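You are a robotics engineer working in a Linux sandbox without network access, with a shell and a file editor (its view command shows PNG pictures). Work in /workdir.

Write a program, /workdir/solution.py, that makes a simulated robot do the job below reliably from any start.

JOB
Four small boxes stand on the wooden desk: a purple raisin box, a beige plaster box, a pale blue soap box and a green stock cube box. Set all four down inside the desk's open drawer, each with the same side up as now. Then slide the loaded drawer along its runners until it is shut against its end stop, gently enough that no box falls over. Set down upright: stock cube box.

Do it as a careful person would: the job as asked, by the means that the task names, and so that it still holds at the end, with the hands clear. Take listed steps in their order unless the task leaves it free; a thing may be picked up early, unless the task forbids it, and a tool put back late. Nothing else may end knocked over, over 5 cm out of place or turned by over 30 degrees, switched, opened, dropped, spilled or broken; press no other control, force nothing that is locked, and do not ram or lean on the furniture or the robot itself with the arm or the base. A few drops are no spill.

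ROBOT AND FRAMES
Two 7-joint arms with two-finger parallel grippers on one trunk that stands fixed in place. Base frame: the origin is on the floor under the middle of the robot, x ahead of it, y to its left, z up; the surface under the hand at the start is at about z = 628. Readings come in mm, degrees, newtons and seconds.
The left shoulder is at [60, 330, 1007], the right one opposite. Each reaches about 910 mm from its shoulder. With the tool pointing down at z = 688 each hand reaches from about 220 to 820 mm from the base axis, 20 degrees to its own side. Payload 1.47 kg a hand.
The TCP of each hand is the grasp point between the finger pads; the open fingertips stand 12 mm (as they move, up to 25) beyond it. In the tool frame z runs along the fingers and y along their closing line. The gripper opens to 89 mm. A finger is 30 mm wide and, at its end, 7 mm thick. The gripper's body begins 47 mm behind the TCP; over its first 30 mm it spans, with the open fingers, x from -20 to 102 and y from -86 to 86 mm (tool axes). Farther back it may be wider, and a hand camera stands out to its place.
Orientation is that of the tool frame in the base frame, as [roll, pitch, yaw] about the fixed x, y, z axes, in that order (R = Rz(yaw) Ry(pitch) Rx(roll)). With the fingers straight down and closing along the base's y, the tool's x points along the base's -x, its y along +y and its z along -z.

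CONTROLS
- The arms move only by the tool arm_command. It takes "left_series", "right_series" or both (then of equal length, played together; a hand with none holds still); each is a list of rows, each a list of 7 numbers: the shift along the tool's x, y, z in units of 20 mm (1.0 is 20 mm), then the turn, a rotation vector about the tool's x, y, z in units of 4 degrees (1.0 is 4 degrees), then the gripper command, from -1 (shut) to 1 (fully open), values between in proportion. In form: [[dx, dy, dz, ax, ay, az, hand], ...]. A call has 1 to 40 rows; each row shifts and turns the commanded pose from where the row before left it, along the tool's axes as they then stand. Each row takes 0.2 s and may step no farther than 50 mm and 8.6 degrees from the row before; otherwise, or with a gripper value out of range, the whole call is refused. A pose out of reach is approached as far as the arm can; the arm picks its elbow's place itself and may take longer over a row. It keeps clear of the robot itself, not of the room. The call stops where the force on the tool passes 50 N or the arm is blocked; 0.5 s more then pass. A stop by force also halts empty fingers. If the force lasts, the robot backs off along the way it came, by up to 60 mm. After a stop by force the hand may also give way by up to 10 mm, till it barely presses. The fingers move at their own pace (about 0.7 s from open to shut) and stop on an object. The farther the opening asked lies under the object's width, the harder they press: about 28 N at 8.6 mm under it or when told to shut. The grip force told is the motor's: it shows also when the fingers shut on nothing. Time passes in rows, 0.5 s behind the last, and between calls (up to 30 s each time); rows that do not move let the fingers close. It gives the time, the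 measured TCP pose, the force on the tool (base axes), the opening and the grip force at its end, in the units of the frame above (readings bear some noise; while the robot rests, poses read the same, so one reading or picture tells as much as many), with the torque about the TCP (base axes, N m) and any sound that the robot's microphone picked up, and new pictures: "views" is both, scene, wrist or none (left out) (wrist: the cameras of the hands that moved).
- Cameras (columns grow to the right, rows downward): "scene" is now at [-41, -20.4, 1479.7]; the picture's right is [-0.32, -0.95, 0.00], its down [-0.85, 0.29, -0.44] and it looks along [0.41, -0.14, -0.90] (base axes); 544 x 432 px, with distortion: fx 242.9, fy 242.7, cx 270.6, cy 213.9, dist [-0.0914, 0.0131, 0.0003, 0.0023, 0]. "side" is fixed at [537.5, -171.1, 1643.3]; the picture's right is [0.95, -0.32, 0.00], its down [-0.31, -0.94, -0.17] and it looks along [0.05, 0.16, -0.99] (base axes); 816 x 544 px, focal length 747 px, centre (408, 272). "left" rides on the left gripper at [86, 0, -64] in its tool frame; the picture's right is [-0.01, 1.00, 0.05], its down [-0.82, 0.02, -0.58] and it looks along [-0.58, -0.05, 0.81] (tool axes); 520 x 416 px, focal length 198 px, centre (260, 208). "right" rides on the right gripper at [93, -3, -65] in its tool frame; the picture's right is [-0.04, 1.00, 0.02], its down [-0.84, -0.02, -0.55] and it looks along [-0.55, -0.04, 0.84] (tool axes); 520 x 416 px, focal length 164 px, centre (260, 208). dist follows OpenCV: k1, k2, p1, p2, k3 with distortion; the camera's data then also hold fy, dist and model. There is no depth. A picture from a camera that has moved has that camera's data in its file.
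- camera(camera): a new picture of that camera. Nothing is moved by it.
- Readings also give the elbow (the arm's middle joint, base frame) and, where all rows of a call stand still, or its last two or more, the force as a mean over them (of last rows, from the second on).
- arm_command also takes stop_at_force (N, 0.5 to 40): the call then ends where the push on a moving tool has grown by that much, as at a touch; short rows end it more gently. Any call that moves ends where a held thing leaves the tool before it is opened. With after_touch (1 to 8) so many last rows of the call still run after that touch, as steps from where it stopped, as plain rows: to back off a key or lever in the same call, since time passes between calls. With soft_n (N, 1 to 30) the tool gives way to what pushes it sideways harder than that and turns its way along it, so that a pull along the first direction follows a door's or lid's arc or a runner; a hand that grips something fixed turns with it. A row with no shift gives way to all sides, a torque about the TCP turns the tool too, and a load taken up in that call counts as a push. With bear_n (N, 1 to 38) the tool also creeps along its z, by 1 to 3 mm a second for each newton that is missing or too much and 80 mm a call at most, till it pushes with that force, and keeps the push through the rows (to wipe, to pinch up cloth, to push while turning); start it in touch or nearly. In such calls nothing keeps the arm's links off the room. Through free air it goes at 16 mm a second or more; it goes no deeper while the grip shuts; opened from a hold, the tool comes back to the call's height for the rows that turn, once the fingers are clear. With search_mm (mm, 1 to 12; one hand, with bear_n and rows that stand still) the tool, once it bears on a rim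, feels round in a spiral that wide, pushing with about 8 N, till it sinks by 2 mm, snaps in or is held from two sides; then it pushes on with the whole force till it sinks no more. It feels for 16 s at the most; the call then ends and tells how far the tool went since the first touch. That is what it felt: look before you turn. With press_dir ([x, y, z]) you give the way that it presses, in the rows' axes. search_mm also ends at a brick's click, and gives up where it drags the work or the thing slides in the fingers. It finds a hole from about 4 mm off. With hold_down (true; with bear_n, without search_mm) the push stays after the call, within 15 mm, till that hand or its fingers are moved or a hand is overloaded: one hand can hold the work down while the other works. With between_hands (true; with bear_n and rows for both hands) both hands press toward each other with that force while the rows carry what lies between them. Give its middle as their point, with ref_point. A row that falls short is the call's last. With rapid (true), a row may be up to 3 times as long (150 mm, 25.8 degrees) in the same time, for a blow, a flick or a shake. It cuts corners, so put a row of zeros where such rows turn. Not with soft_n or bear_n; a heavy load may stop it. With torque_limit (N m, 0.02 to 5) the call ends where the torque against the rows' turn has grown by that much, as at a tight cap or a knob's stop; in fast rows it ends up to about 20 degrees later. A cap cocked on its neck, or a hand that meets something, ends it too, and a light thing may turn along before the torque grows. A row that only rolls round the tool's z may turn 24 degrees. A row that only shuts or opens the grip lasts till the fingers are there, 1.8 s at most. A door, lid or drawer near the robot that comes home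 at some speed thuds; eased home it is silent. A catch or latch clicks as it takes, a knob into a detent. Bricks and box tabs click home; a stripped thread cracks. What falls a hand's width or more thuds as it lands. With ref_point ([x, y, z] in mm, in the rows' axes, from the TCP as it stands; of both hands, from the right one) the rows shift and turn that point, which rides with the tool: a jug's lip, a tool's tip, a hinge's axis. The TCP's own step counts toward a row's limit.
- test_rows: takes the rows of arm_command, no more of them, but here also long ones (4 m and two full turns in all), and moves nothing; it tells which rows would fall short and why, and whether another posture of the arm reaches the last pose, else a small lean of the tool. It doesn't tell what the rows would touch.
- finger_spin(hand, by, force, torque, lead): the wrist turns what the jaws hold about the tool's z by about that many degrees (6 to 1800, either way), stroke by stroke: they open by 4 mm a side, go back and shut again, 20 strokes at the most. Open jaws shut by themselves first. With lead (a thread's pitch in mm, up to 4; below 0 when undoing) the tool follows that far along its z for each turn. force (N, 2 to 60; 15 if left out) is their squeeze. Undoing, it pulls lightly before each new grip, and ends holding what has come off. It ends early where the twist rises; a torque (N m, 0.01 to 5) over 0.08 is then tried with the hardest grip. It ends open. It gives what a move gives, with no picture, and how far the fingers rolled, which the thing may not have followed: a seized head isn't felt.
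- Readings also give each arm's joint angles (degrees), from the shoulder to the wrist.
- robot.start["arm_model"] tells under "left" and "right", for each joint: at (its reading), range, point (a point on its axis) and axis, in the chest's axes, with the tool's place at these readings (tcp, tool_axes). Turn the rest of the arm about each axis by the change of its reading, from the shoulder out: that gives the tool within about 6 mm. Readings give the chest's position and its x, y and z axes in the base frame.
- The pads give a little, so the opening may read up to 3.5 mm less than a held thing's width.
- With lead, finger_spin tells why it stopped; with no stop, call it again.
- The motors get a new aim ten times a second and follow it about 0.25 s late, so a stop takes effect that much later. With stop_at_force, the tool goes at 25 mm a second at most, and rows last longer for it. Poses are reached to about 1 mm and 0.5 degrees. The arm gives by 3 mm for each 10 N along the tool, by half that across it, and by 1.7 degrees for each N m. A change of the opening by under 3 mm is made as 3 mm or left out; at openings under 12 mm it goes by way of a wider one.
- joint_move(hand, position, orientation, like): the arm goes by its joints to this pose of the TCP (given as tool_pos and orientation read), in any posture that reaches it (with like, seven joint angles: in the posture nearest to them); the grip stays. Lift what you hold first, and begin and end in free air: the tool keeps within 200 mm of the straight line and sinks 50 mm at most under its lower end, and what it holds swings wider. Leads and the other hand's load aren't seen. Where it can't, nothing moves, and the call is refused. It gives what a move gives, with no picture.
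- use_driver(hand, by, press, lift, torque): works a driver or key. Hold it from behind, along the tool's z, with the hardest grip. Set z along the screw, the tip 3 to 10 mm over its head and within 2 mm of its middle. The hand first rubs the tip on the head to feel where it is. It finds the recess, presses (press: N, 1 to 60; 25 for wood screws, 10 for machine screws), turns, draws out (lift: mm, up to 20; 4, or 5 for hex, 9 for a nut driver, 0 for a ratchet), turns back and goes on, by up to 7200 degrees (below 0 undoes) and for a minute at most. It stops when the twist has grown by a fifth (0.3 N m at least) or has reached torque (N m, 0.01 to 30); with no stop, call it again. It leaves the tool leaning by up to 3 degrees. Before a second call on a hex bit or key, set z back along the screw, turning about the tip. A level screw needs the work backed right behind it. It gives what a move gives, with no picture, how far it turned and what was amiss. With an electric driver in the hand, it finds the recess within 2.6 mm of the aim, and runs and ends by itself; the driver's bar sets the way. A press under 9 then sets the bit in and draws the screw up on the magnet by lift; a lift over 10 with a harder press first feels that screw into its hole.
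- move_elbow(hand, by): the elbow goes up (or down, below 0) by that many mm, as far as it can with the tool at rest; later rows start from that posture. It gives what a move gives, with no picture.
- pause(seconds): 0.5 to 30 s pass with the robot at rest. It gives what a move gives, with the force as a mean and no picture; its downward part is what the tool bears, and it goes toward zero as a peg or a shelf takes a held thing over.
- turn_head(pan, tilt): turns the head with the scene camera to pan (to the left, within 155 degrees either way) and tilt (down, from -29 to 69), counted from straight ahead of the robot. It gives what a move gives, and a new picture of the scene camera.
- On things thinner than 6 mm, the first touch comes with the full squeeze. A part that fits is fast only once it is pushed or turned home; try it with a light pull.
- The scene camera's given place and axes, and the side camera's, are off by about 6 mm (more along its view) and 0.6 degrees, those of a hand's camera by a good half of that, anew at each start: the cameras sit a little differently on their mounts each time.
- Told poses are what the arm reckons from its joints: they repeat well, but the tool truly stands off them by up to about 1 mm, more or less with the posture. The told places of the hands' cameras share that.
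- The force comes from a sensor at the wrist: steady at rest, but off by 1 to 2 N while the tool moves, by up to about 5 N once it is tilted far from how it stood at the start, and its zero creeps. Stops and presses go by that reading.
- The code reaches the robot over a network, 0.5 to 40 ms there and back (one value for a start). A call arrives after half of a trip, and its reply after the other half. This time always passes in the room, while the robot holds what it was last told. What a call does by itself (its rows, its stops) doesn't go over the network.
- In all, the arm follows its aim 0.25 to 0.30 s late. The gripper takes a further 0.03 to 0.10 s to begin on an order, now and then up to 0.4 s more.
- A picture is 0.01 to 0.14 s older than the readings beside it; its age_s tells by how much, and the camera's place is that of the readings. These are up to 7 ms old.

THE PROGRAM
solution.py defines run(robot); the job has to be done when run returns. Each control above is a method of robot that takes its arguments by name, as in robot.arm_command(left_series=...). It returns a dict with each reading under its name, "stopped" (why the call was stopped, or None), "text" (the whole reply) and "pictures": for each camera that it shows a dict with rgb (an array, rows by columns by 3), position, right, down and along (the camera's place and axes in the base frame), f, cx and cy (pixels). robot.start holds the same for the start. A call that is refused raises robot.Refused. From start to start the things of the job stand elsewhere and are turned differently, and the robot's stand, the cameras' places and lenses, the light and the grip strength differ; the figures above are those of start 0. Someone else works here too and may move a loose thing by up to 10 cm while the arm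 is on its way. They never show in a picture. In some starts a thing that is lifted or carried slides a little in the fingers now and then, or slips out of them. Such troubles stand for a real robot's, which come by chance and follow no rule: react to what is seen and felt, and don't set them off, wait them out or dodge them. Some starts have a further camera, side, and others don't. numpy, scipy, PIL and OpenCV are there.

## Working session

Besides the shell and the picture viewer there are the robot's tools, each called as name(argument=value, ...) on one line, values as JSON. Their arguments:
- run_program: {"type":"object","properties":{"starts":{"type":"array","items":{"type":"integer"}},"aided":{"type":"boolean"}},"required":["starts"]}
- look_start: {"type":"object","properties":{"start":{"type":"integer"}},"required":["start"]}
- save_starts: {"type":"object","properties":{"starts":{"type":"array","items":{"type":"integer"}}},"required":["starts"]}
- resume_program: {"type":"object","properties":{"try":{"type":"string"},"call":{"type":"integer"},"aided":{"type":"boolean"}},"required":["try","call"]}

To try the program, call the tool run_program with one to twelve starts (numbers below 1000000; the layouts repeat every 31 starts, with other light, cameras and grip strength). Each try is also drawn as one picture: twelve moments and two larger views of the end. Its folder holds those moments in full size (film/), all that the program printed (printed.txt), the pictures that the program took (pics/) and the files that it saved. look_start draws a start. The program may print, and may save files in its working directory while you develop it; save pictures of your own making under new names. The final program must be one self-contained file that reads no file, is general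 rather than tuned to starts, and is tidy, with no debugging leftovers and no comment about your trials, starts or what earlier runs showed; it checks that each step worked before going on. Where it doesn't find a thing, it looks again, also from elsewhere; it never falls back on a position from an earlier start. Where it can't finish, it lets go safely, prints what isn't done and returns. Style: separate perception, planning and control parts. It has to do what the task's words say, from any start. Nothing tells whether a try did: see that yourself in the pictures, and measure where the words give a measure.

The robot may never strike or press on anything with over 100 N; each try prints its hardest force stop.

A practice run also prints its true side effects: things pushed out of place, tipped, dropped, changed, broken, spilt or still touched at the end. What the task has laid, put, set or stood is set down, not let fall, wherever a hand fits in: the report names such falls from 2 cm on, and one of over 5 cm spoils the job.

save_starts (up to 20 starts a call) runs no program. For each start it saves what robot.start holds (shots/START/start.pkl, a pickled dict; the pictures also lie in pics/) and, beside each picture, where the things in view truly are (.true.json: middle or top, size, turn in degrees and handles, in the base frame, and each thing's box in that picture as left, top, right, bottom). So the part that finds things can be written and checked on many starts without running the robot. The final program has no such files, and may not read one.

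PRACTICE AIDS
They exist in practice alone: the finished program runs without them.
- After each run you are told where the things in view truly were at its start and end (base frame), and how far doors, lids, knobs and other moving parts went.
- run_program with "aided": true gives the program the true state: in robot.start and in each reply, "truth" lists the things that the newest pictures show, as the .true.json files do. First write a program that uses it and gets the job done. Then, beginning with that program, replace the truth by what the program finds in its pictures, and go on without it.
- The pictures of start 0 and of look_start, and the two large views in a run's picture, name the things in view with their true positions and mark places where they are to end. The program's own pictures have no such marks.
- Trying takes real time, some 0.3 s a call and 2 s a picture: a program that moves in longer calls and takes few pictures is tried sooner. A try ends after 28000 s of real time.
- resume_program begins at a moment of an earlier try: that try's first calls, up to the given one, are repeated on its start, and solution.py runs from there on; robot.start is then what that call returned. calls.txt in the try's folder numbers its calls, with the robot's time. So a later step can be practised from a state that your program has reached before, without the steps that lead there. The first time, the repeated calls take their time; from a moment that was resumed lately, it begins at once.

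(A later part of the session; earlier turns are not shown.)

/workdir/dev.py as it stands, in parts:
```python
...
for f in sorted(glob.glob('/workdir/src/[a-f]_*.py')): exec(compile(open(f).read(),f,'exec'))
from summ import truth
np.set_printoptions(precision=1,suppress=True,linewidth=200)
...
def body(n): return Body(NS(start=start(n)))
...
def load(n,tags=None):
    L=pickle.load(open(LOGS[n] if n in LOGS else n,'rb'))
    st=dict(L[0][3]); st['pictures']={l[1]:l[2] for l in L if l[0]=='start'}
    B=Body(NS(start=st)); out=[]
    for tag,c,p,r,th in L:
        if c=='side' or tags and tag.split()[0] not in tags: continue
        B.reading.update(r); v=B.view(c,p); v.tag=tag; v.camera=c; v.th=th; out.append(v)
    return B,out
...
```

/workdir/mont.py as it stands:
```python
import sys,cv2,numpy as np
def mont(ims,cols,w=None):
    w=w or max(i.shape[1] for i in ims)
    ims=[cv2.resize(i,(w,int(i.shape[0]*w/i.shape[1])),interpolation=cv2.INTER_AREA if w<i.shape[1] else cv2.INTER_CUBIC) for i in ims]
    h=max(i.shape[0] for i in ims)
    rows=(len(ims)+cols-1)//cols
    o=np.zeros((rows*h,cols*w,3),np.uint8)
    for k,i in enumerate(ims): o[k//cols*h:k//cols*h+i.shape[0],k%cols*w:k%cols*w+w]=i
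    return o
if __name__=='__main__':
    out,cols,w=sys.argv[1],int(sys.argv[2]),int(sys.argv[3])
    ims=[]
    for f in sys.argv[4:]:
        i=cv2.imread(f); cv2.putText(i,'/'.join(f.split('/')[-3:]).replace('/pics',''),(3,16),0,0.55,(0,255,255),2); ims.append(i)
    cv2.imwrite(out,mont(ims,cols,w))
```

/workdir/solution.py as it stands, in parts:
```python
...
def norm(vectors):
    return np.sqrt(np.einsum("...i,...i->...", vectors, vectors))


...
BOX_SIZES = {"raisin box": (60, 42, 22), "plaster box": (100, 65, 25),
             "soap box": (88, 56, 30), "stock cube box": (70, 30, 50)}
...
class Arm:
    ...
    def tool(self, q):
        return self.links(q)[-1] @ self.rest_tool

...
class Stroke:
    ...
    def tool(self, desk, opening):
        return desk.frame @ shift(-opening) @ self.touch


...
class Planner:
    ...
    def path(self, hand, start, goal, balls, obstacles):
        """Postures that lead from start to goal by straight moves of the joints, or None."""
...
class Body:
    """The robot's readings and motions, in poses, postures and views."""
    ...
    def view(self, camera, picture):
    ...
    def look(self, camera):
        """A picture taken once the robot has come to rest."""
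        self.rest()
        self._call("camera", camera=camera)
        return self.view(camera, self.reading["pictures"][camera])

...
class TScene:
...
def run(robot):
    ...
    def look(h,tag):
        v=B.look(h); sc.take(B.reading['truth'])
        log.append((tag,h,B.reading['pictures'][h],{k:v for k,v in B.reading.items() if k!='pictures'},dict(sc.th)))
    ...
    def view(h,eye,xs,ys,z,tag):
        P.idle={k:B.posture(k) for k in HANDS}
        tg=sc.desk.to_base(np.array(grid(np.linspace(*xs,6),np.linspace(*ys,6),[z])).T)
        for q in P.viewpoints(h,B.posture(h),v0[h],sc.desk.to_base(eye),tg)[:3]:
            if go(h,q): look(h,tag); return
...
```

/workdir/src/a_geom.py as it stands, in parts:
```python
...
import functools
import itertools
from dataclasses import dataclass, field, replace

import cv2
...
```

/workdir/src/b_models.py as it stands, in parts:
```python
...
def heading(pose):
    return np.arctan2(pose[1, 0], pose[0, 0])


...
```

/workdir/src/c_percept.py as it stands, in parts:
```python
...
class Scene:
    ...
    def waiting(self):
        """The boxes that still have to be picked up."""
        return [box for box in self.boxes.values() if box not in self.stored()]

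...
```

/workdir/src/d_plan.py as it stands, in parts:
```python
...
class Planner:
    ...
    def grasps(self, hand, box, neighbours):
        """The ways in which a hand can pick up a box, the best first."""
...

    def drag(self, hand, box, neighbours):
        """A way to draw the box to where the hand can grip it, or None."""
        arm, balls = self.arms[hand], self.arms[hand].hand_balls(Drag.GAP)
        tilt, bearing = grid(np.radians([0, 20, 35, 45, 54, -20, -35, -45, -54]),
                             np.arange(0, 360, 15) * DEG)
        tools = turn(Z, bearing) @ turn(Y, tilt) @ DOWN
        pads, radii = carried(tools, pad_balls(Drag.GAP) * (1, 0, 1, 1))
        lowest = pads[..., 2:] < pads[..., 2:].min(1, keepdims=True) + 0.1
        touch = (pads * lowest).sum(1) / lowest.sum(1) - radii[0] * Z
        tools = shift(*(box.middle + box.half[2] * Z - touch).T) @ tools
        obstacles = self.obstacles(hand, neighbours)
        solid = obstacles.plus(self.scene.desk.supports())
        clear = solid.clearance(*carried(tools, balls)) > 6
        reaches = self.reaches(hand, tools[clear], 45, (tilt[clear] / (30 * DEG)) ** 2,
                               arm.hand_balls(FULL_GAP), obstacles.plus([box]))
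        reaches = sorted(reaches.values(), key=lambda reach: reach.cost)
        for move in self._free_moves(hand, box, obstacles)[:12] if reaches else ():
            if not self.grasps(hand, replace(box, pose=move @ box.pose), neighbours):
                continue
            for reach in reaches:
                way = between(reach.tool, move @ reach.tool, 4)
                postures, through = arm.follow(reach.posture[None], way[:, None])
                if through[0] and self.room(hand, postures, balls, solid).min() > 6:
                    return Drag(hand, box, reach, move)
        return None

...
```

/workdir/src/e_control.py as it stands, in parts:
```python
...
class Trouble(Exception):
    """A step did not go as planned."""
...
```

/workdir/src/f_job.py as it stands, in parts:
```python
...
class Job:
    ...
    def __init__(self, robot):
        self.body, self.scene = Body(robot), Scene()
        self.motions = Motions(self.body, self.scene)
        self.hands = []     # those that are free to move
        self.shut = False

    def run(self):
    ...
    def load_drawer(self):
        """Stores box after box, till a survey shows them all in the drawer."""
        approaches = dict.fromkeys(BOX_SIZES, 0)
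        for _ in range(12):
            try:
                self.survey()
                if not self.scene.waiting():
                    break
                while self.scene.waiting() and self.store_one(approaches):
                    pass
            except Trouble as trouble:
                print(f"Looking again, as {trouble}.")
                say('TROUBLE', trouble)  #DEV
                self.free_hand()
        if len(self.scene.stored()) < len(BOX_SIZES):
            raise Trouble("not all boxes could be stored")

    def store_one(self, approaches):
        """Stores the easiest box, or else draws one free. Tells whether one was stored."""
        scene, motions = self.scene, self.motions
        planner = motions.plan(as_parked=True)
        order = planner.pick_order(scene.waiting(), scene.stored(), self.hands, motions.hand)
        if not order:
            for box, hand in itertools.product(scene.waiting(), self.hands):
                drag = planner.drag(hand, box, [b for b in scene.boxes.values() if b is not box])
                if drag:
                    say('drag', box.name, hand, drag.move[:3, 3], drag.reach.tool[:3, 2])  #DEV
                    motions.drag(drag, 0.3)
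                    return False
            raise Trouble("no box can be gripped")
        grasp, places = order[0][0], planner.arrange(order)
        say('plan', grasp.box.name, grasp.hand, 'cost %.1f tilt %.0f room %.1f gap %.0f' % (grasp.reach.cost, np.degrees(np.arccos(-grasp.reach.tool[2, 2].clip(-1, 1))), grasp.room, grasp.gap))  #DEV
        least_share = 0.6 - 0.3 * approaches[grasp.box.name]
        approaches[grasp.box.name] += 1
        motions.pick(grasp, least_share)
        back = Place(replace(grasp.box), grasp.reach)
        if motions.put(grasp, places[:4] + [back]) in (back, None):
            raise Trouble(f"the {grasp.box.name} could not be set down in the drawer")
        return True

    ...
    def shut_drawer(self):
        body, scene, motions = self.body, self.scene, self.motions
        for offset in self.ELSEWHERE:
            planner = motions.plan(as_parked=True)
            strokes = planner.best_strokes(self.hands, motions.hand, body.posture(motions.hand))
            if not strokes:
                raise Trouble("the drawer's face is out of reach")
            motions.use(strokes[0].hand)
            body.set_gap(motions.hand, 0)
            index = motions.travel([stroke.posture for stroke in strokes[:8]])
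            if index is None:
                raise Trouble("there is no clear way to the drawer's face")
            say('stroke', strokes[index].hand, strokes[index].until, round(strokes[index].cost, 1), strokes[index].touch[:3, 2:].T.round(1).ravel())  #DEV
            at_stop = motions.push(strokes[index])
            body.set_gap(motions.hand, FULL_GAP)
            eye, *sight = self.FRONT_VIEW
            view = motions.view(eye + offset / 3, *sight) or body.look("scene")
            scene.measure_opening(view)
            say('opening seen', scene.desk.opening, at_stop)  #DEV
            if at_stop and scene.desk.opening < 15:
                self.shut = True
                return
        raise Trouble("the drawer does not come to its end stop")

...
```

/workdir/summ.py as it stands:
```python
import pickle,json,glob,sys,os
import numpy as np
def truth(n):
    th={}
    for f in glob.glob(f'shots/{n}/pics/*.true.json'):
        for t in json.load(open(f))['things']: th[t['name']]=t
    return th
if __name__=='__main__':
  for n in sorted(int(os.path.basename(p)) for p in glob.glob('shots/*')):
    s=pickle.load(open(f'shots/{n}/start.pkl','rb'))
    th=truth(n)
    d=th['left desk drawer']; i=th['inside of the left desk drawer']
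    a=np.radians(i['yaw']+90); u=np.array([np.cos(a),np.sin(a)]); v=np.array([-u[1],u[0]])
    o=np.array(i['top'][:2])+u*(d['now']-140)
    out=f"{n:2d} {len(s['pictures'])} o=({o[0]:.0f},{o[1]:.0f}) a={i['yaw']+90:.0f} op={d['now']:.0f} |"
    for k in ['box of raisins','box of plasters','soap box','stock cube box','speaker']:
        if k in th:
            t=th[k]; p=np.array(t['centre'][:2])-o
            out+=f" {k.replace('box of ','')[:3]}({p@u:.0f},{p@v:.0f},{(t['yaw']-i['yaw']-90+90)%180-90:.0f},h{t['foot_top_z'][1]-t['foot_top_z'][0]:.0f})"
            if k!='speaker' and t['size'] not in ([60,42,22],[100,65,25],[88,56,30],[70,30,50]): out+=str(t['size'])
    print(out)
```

```bash
cd /workdir && df -h . | tail -1 && du -sh runs && cat > devtail.py <<'E'


import pickle, time
DEV = {}
TN={"raisin box":'box of raisins',"plaster box":'box of plasters',"soap box":'soap box',"stock cube box":'stock cube box'}
def say(*a):
    if 'f' in DEV:
        with np.printoptions(precision=1, suppress=True, legacy='1.25'):
            print(f"[{DEV['job'].body.reading['t']:.0f} #{DEV['n']}]", *a, file=DEV['f'], flush=True)
def dev_take(reply):
    t = reply.get('truth') or []
    for x in (t['things'] if isinstance(t, dict) else t): DEV['th'][x['name']] = x
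def dev_save(control, arguments, reply):
    r = dict(reply); r['pictures'] = {c: dict(p, rgb=cv2.imencode('.png', np.asarray(p['rgb']))[1]) for c, p in (reply.get('pictures') or {}).items() if c != 'side'}
    pickle.dump((control, arguments, r), DEV['rec']); DEV['rec'].flush()
def dev_begin(job):
    replay = getattr(job.body.robot, 'replay', None) if 'replay' in dir(job.body.robot) else None
    DEV.update(job=job, f=replay or open('say.txt', 'w'), th={}, n=0, rec=open('/dev/null' if replay else 'rec.pkl', 'wb'))
    dev_take(job.body.robot.start); dev_save('start', {}, job.body.robot.start)
    call = job.body._call
    def logged(control, **arguments):
        DEV['n'] += 1
        try: s = call(control, **arguments)
        except Trouble as e:
            dev_save(control, arguments, {'refused': str(e)}); say('REFUSED', e); raise
        dev_take(job.body.reading); dev_save(control, arguments, job.body.reading)
        text = job.body.reading['text']
        if s and 'as much as was asked' not in s: say('STOP', control, s[:150])
        if 'heard' in text: say('HEARD', text[text.index('heard'):][:80].split('\n')[0])
        return s
    job.body._call = logged
def dev_errors(scene, boxes):
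    th = DEV.get('th')
    if not th: return
    out = []
    for b in boxes:
        t = th.get(TN[b.name])
        if t: out.append(f"{b.name[:3]} {norm(b.middle - t['centre']):.1f}/{(np.degrees(heading(b.pose)) - t['yaw'] + 90) % 180 - 90:.0f}" + (f" TILT{t['tilt']}" if t['tilt'] > 2 else ''))
    if out: say('  err', *out)
def dev_held(body, hand, grasp):
    if not DEV.get('th'): return
    body.look(hand); t = DEV['th'][TN[grasp.box.name]]
    say('  held', (np.array(t['centre']) - (body.tool(hand) @ grasp.hold)[:3, 3]), t['tilt'])
E
cat > build.sh <<'E'
#!/bin/bash
cd /workdir
if [ "$1" = final ]; then cat src/[a-f]_*.py | grep -v '#DEV$' > solution.py; else cat src/[a-f]_*.py devtail.py $2 > solution.py; fi
python -c "import solution" && wc -l solution.py
E
chmod +x build.sh; ./build.sh dev
python - <<'E'
p='/workdir/dev.py'; s=open(p).read()
s=s.replace("from summ import truth","exec(open('/workdir/devtail.py').read())\nfrom summ import truth")
s+='''
def records(folder):
    f=open(glob.glob(f'/workdir/runs/{folder}*/rec.pkl' if not os.path.exists(f'/workdir/runs/{folder}') else f'/workdir/runs/{folder}/rec.pkl')[0],'rb')
    while True:
        try: c,a,r=pickle.load(f)
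        except EOFError: return
        for p in r.get('pictures',{}).values(): p['rgb']=cv2.imdecode(p['rgb'],-1)
        yield c,a,r
class Diverged(BaseException): pass
class Replay:
    class Refused(Exception): pass
    def __init__(self,folder,until=1e9,out=sys.stdout):
        self.it=records(folder); self.start=next(self.it)[2]; self.replay=out; self.n=0; self.until=until
    def __getattr__(self,name):
        def call(**kw):
            self.n+=1
            c,a,r=next(self.it,(None,0,0))
            if c!=name or self.n>self.until: raise Diverged(self.n)
            if 'refused' in r: raise self.Refused(r['refused'])
            return r
        return call
def replay(folder,until=1e9,quiet=False):
    try: run(Replay(folder,until,open('/dev/null','w') if quiet else sys.stdout))
    except Diverged as e: print('stopped at',e)
    return DEV['job']
def rec_views(folder):
    it=records(folder); st=next(it)[2]; B=Body(NS(start=st)); th={}
    def take(r):
        t=r.get('truth') or []
        for x in (t['things'] if isinstance(t,dict) else t): th[x['name']]=x
    take(st)
    def gen():
        for n,(c,a,r) in enumerate(it,1):
            B.reading.update(r); take(r)
            if c=='camera':
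                v=B.view(a['camera'],r['pictures'][a['camera']]); v.n=n; v.camera=a['camera']; v.th=dict(th); yield v
    return B,gen()
'''
open(p,'w').write(s)
E
```

```text
/dev/vda        252G  2.1G   80G   3% /
445M	runs
2171 solution.py
```

run_program(starts=[14,19,26], aided=true)

```text
start 14: the program ran to its end; ended at 218 s after 135 calls; force stops 0; side effects: none; picture: runs/006_start14/film.png
truly, at the start (base frame, mm): box of raisins middle [670.0, 185.0, 751.0], turned 27.0 degrees; inside of the left desk drawer top [769.0, -14.0, 632.0], turned -48.0 degrees; box of plasters middle [907.0, 271.0, 752.0], turned -139.0 degrees; soap box middle [813.0, 17.0, 755.0], turned -46.0 degrees; stock cube box middle [797.0, 168.0, 765.0], turned 13.0 degrees; left desk drawer middle [763.0, -20.0, 647.0], slid to 224.6 (shut 0.0, open 300.0)
truly, at the end (base frame, mm): box of raisins middle [766.0, 160.0, 643.0], turned -138.0 degrees; box of plasters middle [924.0, 23.0, 644.0], turned 118.0 degrees; soap box middle [889.0, 135.0, 647.0], turned -18.0 degrees; stock cube box middle [841.0, 202.0, 657.0], turned 41.0 degrees; left desk drawer middle [931.0, 130.0, 647.0], slid to -0.0 (shut 0.0, open 300.0)
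truly, parts that move: left desk drawer slides from 0 (shut) to 300 (open) mm: 224.6 at the start, -0 to 224.6 on the way, -0 at the end
All four boxes are in the shut drawer.

start 19: the program ran to its end; ended at 234 s after 150 calls; force stops 0; side effects: none; picture: runs/006_start19/film.png
truly, at the start (base frame, mm): box of raisins middle [579.0, -84.0, 743.0], turned -80.0 degrees; inside of the left desk drawer top [426.0, -164.0, 624.0], turned -94.0 degrees; box of plasters middle [737.0, 14.0, 745.0], turned -53.0 degrees; soap box middle [567.0, -181.0, 747.0], turned -4.0 degrees; stock cube box middle [709.0, -128.0, 757.0], turned -162.0 degrees; left desk drawer middle [418.0, -163.0, 639.0], slid to 277.0 (shut 0.0, open 300.0); storage box lid middle [642.0, -462.0, 888.0], turned -94.0 degrees; speaker middle [645.0, -268.0, 827.0], turned -90.0 degrees; storage box middle [642.0, -462.0, 807.0], turned -94.0 degrees; sealed water cup middle [858.0, -565.0, 899.0], turned -94.0 degrees
truly, at the end (base frame, mm): box of raisins middle [658.0, -44.0, 635.0], turned -94.0 degrees; box of plasters middle [671.0, -320.0, 637.0], turned -94.0 degrees; soap box middle [665.0, -205.0, 639.0], turned -94.0 degrees; stock cube box middle [641.0, -124.0, 649.0], turned 176.0 degrees; left desk drawer middle [694.0, -183.0, 639.0], slid to -0.0 (shut 0.0, open 300.0); storage box lid middle [642.0, -462.0, 888.0], turned -94.0 degrees
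truly, parts that move: left desk drawer slides from 0 (shut) to 300 (open) mm: 277 at the start, -0 to 277 on the way, -0 at the end; right desk drawer slides from 0 (shut) to 300 (open) mm: -0 at the start, -0 to -0 on the way, -0 at the end
All four boxes are in the shut drawer.

start 26: the program ran to its end; ended at 321 s after 204 calls; force stops 0; side effects: none; picture: runs/006_start26/film.png
truly, at the start (base frame, mm): box of raisins middle [670.0, 190.0, 747.0], turned -162.0 degrees; inside of the left desk drawer top [534.0, -21.0, 628.0], turned -86.0 degrees; box of plasters middle [798.0, 44.0, 748.0], turned 80.0 degrees; soap box middle [695.0, 27.0, 751.0], turned -83.0 degrees; stock cube box middle [737.0, 190.0, 761.0], turned 86.0 degrees; left desk drawer middle [525.0, -22.0, 643.0], slid to 294.2 (shut 0.0, open 300.0); storage box lid middle [806.0, -286.0, 892.0], turned -86.0 degrees; speaker middle [787.0, -93.0, 801.0], turned -82.0 degrees; storage box middle [806.0, -286.0, 811.0], turned -86.0 degrees
truly, at the end (base frame, mm): box of raisins middle [776.0, 138.0, 639.0], turned -86.0 degrees; box of plasters middle [749.0, -50.0, 640.0], turned 4.0 degrees; soap box middle [825.0, -138.0, 643.0], turned -86.0 degrees; stock cube box middle [826.0, 51.0, 653.0], turned 94.0 degrees; left desk drawer middle [819.0, -2.0, 643.0], slid to -0.0 (shut 0.0, open 300.0)
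truly, parts that move: left desk drawer slides from 0 (shut) to 300 (open) mm: 294.2 at the start, -0 to 294.2 on the way, -0 at the end; right desk drawer slides from 0 (shut) to 300 (open) mm: -0 at the start, -0 to -0 on the way, -0 at the end
Looking again, as the raisin box does not show where it was expected.
Looking again, as the fingers did not close on the plaster box as expected.
All four boxes are in the shut drawer.
```

```bash
cd /workdir && for n in 14 26; do echo == $n; cut -c1-200 runs/006_start$n/say.txt; done; wc -l src/*.py
```

```text
== 14
[20 #14] survey [('pla', 0.85, 96, 'new'), ('rai', 0.85, 124, 'new'), ('soa', 0.9, 117, 'new'), ('sto', 0.91, 110, 'new')]
[20 #14]   err pla 1.1/0 rai 1.6/0 soa 0.6/0 sto 0.8/-0
[20 #14] plan raisin box left cost 0.0 tilt 0 room 16.0 gap 73
[26 #17] confirm raisin box 0.86 42 2.7
[26 #17]   err rai 1.3/0
[33 #22] confirm raisin box 0.69 52 1.4
[33 #22]   err rai 1.1/1
[35 #23] grip 41.2 41.5 26.6 [-0.3  0.   0.2]
[41 #27]   held [-0.8 -0.4 -0.4] 0
[49 #30] set -0.0 [0.3 0.3 0.4] 41.2
[54 #35] confirm raisin box 1.0 23 2.5
[54 #35]   err rai 1.5/-0
[54 #35] plan stock cube box left cost 0.2 tilt 14 room 16.0 gap 62
[61 #38] confirm stock cube box 1.0 42 2.1
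[61 #38]   err sto 0.6/-0
[69 #43] confirm stock cube box 0.87 52 0.8
[69 #43]   err sto 0.5/0
[70 #44] grip 27.2 29.7 22.6 [0.2 0.1 0.1]
[76 #49]   held [ 0.5  0.2 -0.9] 0
[83 #52] set 1.0 [0.  0.  0.2] 27.2
[89 #57] confirm stock cube box 1.0 20 1.8
[89 #57]   err sto 0.2/0
[89 #57] plan soap box left cost 1.6 tilt 36 room 12.0 gap 80
[94 #60] confirm soap box 1.0 36 1.0
[94 #60]   err soa 0.5/0
[101 #65] confirm soap box 0.97 36 1.0
[101 #65]   err soa 0.6/0
[103 #66] grip 56.0 56.1 27.3 [0.1 0.3 0.3]
[110 #72]   held [-0.3  0.4 -1. ] 1
[117 #75] set 1.0 [-0.2  0.1  0.5] 56.0
[123 #80] confirm soap box 1.0 36 1.2
[123 #80]   err soa 0.7/-0
[123 #80] plan plaster box left cost 8.0 tilt 45 room 9.3 gap 89
[129 #84] confirm plaster box 1.0 36 0.5
[129 #84]   err pla 0.7/0
[136 #89] confirm plaster box 0.89 36 0.3
[136 #89]   err pla 0.6/0
[138 #90] grip 61.6 64.0 15.8 [-1.2  1.   3.7]
[150 #98]   held [ 2.  -3.1 -3.5] 1
[157 #101] set 2.8 [-0.2  0.4  0.7] 61.6
[163 #106] confirm plaster box 1.0 36 4.9
[163 #106]   err pla 0.6/-0
[173 #115] survey [('rai', 0.94, 66, 'old'), ('sto', 0.82, 56, 'old'), ('soa', 0.89, 79, 'old'), ('pla', 0.75, 88, 'old')]
[173 #115]   err rai 0.9/-0 sto 1.0/0 soa 0.6/-0 pla 1.0/-1
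[182 #119] stroke left 0.0 1.5 [  0.8   0.   -0.6 -10.7  58.2 -66.8]
[195 #123] pushed 12.4 7.1
[200 #124] end 1.4 1.5 True False
[203 #125] end 1.2 1.6 True False
[210 #130] opening seen 12.0 True
[214 #133] off [ 5. -0. -6.  0.  1. -0. -0.] False
== 26
[13 #6] off [-12.   0.  12.   0.  -0.  -0.   0.] True
[19 #12] survey [('pla', 0.86, 80, 'new'), ('rai', 0.86, 80, 'new'), ('soa', 0.76, 91, 'new'), ('sto', 0.97, 59, 'new')]
[19 #12]   err pla 1.5/1 rai 1.1/0 soa 1.6/0 sto 1.6/0
[19 #12] plan raisin box left cost 0.0 tilt 0 room 16.0 gap 74
[26 #15] confirm raisin box 0.59 37 1.9
[26 #15]   err rai 1.1/0
[26 #15] TROUBLE the raisin box does not show where it was expected
[39 #26] survey [('pla', 0.78, 97, 'old'), ('rai', 0.84, 79, 'old'), ('soa', 0.81, 124, 'old'), ('sto', 0.95, 60, 'old')]
[39 #26]   err pla 1.5/1 rai 1.0/0 soa 0.7/0 sto 1.3/0
[39 #26] plan raisin box left cost 0.0 tilt 0 room 16.0 gap 74
[45 #29] confirm raisin box 0.57 35 2.6
[45 #29]   err rai 0.9/0
[52 #34] confirm raisin box 0.65 26 3.3
[52 #34]   err rai 1.0/0
[53 #35] grip 41.2 42.4 20.3 [0.  0.3 0.1]
[59 #39]   held [-1.3  0.3 -0.4] 0
[66 #42] set -0.1 [0.1 0.3 0.4] 41.2
[72 #47] confirm raisin box 0.92 40 2.1
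[72 #47]   err rai 0.7/-1
[72 #47] plan stock cube box left cost 0.0 tilt 0 room 16.0 gap 62
[78 #51] confirm stock cube box 0.93 44 1.1
[78 #51]   err sto 1.1/-0
[86 #56] confirm stock cube box 0.93 54 2.5
[86 #56]   err sto 0.9/-0
[88 #57] grip 28.1 29.9 19.0 [ 0.   0.4 -0.1]
[93 #62]   held [-1.2 -0.4 -0.1] 0
[100 #65] set 0.4 [-0.3  0.3  0.1] 28.1
[106 #70] confirm stock cube box 1.0 44 2.8
[106 #70]   err sto 1.7/-0
[106 #70] plan soap box left cost 0.0 tilt 0 room 12.0 gap 81
[111 #74] confirm soap box 1.0 42 1.1
[111 #74]   err soa 0.6/0
[118 #79] confirm soap box 1.0 54 1.4
[118 #79]   err soa 0.7/0
[120 #80] grip 56.1 56.7 21.4 [-0.2  0.5  0.6]
[129 #87]   held [-0.6 -0.1  0.2] 0
[136 #90] set 0.4 [ 0.4  0.2 -0.5] 56.1
[142 #95] confirm soap box 1.0 42 1.3
[142 #95]   err soa 0.7/0
[142 #95] plan plaster box left cost 14.6 tilt 37 room 6.8 gap 89
[148 #100] confirm plaster box 0.61 54 2.8
[148 #100]   err pla 1.0/1
[155 #105] confirm plaster box 0.63 52 3.3
[155 #105]   err pla 0.9/1
[157 #106] grip 57.1 65.4 0.4 [-0.5  0.2  2.2]
[160 #108] TROUBLE the fingers did not close on the plaster box as expected
[171 #119] survey [('rai', 0.83, 76, 'old'), ('sto', 0.91, 79, 'old'), ('soa', 0.79, 81, 'old'), ('pla', 0.85, 92, 'new')]
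[171 #119]   err rai 0.7/-0 sto 1.6/-0 soa 0.8/0 pla 1.1/0
[171 #119] drag plaster box left [-100.6   44.5    0. ] [ 0.6 -0.1 -0.8]
[175 #122] confirm plaster box 0.97 37 1.3
[175 #122]   err pla 1.5/0
[197 #132] off [-19.   0.  19.  -0.   0.   0.  -0.] True
[202 #138] survey [('rai', 0.86, 79, 'old'), ('sto', 0.91, 78, 'old'), ('soa', 0.81, 83, 'old'), ('pla', 0.75, 77, 'new')]
[202 #138]   err rai 0.7/-0 sto 1.7/-0 soa 1.0/0 pla 1.6/0
[202 #138] plan plaster box left cost 0.0 tilt 0 room 11.8 gap 89
[207 #141] confirm plaster box 0.69 42 1.3
[207 #141]   err pla 1.6/0
[214 #146] confirm plaster box 0.44 54 1.3
[214 #146]   err pla 1.4/0
[216 #147] grip 63.7 65.2 16.5 [ 0.3 -0.1  0.1]
[223 #152]   held [-0.4  0.   0.1] 0
[230 #155] set 0.5 [ 0.2  0.2 -0.1] 63.7
[236 #160] confirm plaster box 0.78 41 4.9
[236 #160]   err pla 0.4/0
[250 #171] survey [('rai', 0.83, 78, 'old'), ('sto', 0.94, 79, 'old'), ('soa', 0.78, 81, 'old'), ('pla', 0.61, 100, 'old')]
[250 #171]   err rai 0.7/0 sto 1.6/-0 soa 1.0/0 pla 0.8/1
[258 #175] stroke left 0.0 3.0 [  0.6   0.3  -0.7  -9.2 -55.6 -61.9]
[273 #179] pushed 15.4 8.4
[279 #180] end 1.0 0.7 True False
[282 #181] end 0.8 1.1 True False
[289 #187] opening seen 24.0 True
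[293 #189] stroke left 0.0 2.2 [  0.7   0.   -0.7  -9.8 -58.2 -64.1]
[297 #192] pushed 14.8 0.1
[303 #193] end 0.9 1.2 True False
[305 #194] end 0.9 1.2 True False
[313 #198] off [-4. -0.  4. -0. -2.  0.  1.] True
[314 #200] opening seen 12.0 True
[317 #202] off [10. -0. -9. -0. -2.  0.  1.] False
  153 src/a_geom.py
  339 src/b_models.py
  621 src/c_percept.py
  551 src/d_plan.py
  111 src/e_control.py
  353 src/f_job.py
 2128 total
```

View /workdir/runs/006_start26/film.png

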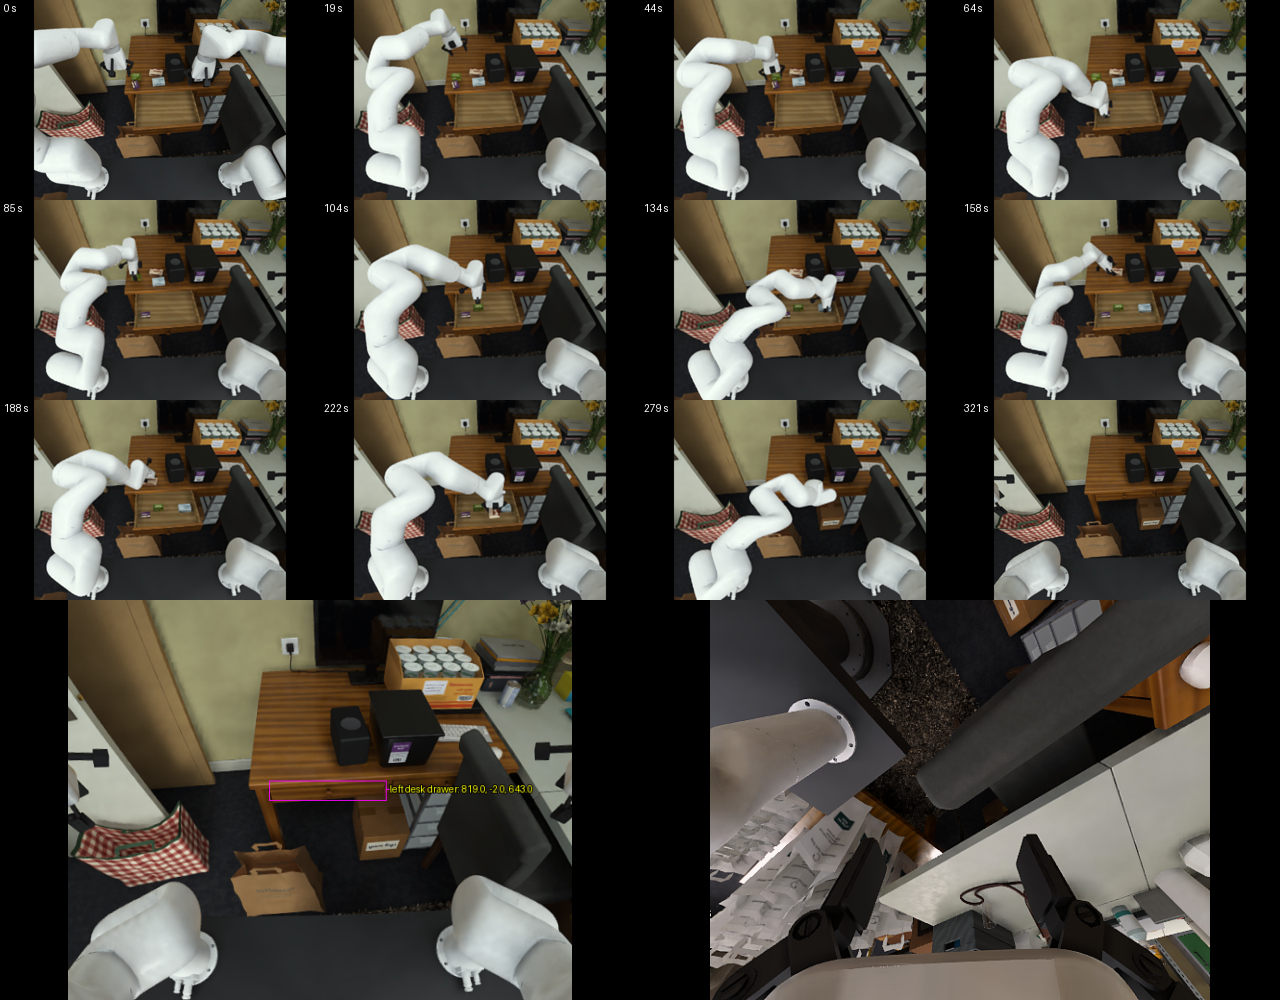

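```bash
cd /workdir && python - <<'E'
p='/workdir/src/f_job.py'; s=open(p).read()
a=s.index("        if not order:\n"); b=s.index("        grasp, places = order[0][0]")
s=s[:a]+'''        awkward = order[0][0].reach.cost if order else np.inf
        if awkward > 7:
            for box, hand in itertools.product(scene.waiting(), self.hands):
                neighbours = [b for b in scene.boxes.values() if b is not box]
                drag = self.drags[box.name] < 2 and planner.drag(hand, box, neighbours, min(awkward - 3, 8))
                if drag:
                    say('drag', box.name, hand, round(awkward, 1), drag.move[:3, 3], drag.reach.tool[:3, 2])  #DEV
                    self.drags[box.name] += 1
                    motions.drag(drag, 0.3)
                    return False
        if not order:
            raise Trouble("no box can be gripped")
'''+s[b:]
s=s.replace("        approaches = dict.fromkeys(BOX_SIZES, 0)\n","").replace("store_one(approaches)","store_one()").replace("store_one(self, approaches)","store_one(self)").replace(" approaches[grasp"," self.approaches[grasp")
s=s.replace("        self.shut = False\n","        self.approaches, self.drags = Counter(), Counter()     # so far, for each box\n        self.shut = False\n",1)
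s=s.replace("least_share = 0.6 - 0.3 *","least_share = 0.55 - 0.28 *").replace("scene.desk.opening < 15","scene.desk.opening < 40")
open(p,'w').write(s)
p='/workdir/src/a_geom.py'; s=open(p).read()
s=s.replace("import itertools\n","import itertools\nfrom collections import Counter\n"); open(p,'w').write(s)
p='/workdir/src/d_plan.py'; s=open(p).read()
s=s.replace('''    def drag(self, hand, box, neighbours):
        """A way to draw the box to where the hand can grip it, or None."""''','''    def drag(self, hand, box, neighbours, most_cost):
        """A way to draw the box to where the hand has an easy enough grasp, or None."""''')
s=s.replace('''            if not self.grasps(hand, replace(box, pose=move @ box.pose), neighbours):
''','''            grasps = self.grasps(hand, replace(box, pose=move @ box.pose), neighbours)
            if not grasps or grasps[0].reach.cost > most_cost:
''')
open(p,'w').write(s)
E
./build.sh dev; cat > rep.sh <<'E'
#!/bin/bash
# unusual lines of the runs of one batch
for d in $(ls -d /workdir/runs/$1* | sort -V); do echo "== $(basename $d)"; python - $d <<'P'
import sys,re
for l in open(sys.argv[1]+'/say.txt'):
    w=l.split(); k=w[2]; num=[float(x) for x in re.findall(r'-?\d+\.?\d*',l.split(']',1)[1])]
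    show=True
    if k=='survey': show=len(num)<8 or min(num[::2])<.6
    elif k=='err': show='TILT' in l or max(num[::2])>3
    elif k=='plan': show=num[0]>4
    elif k=='confirm': show=num[0]<.5 or num[2]>5
    elif k=='grip': show=abs(num[0]-num[1]+1)>3 or num[2]<14 or max(map(abs,num[3:]))>4
    elif k=='held': show=max(map(abs,num[:3]))>3 or num[3]>3
    elif k=='set': show=abs(num[0])>3
    elif k=='off': show=max(map(abs,num))>20
    elif k=='stroke': show=num[1]>3
    elif k=='pushed': show=num[1]>14
    elif k=='end': show=abs(num[0])>5 or 'True False' not in l
    elif k=='opening': show='True' in l and num[0]>24
    if show: print(l.rstrip()[:170])
P
done
E
chmod +x rep.sh
```

```text
2177 solution.py
```

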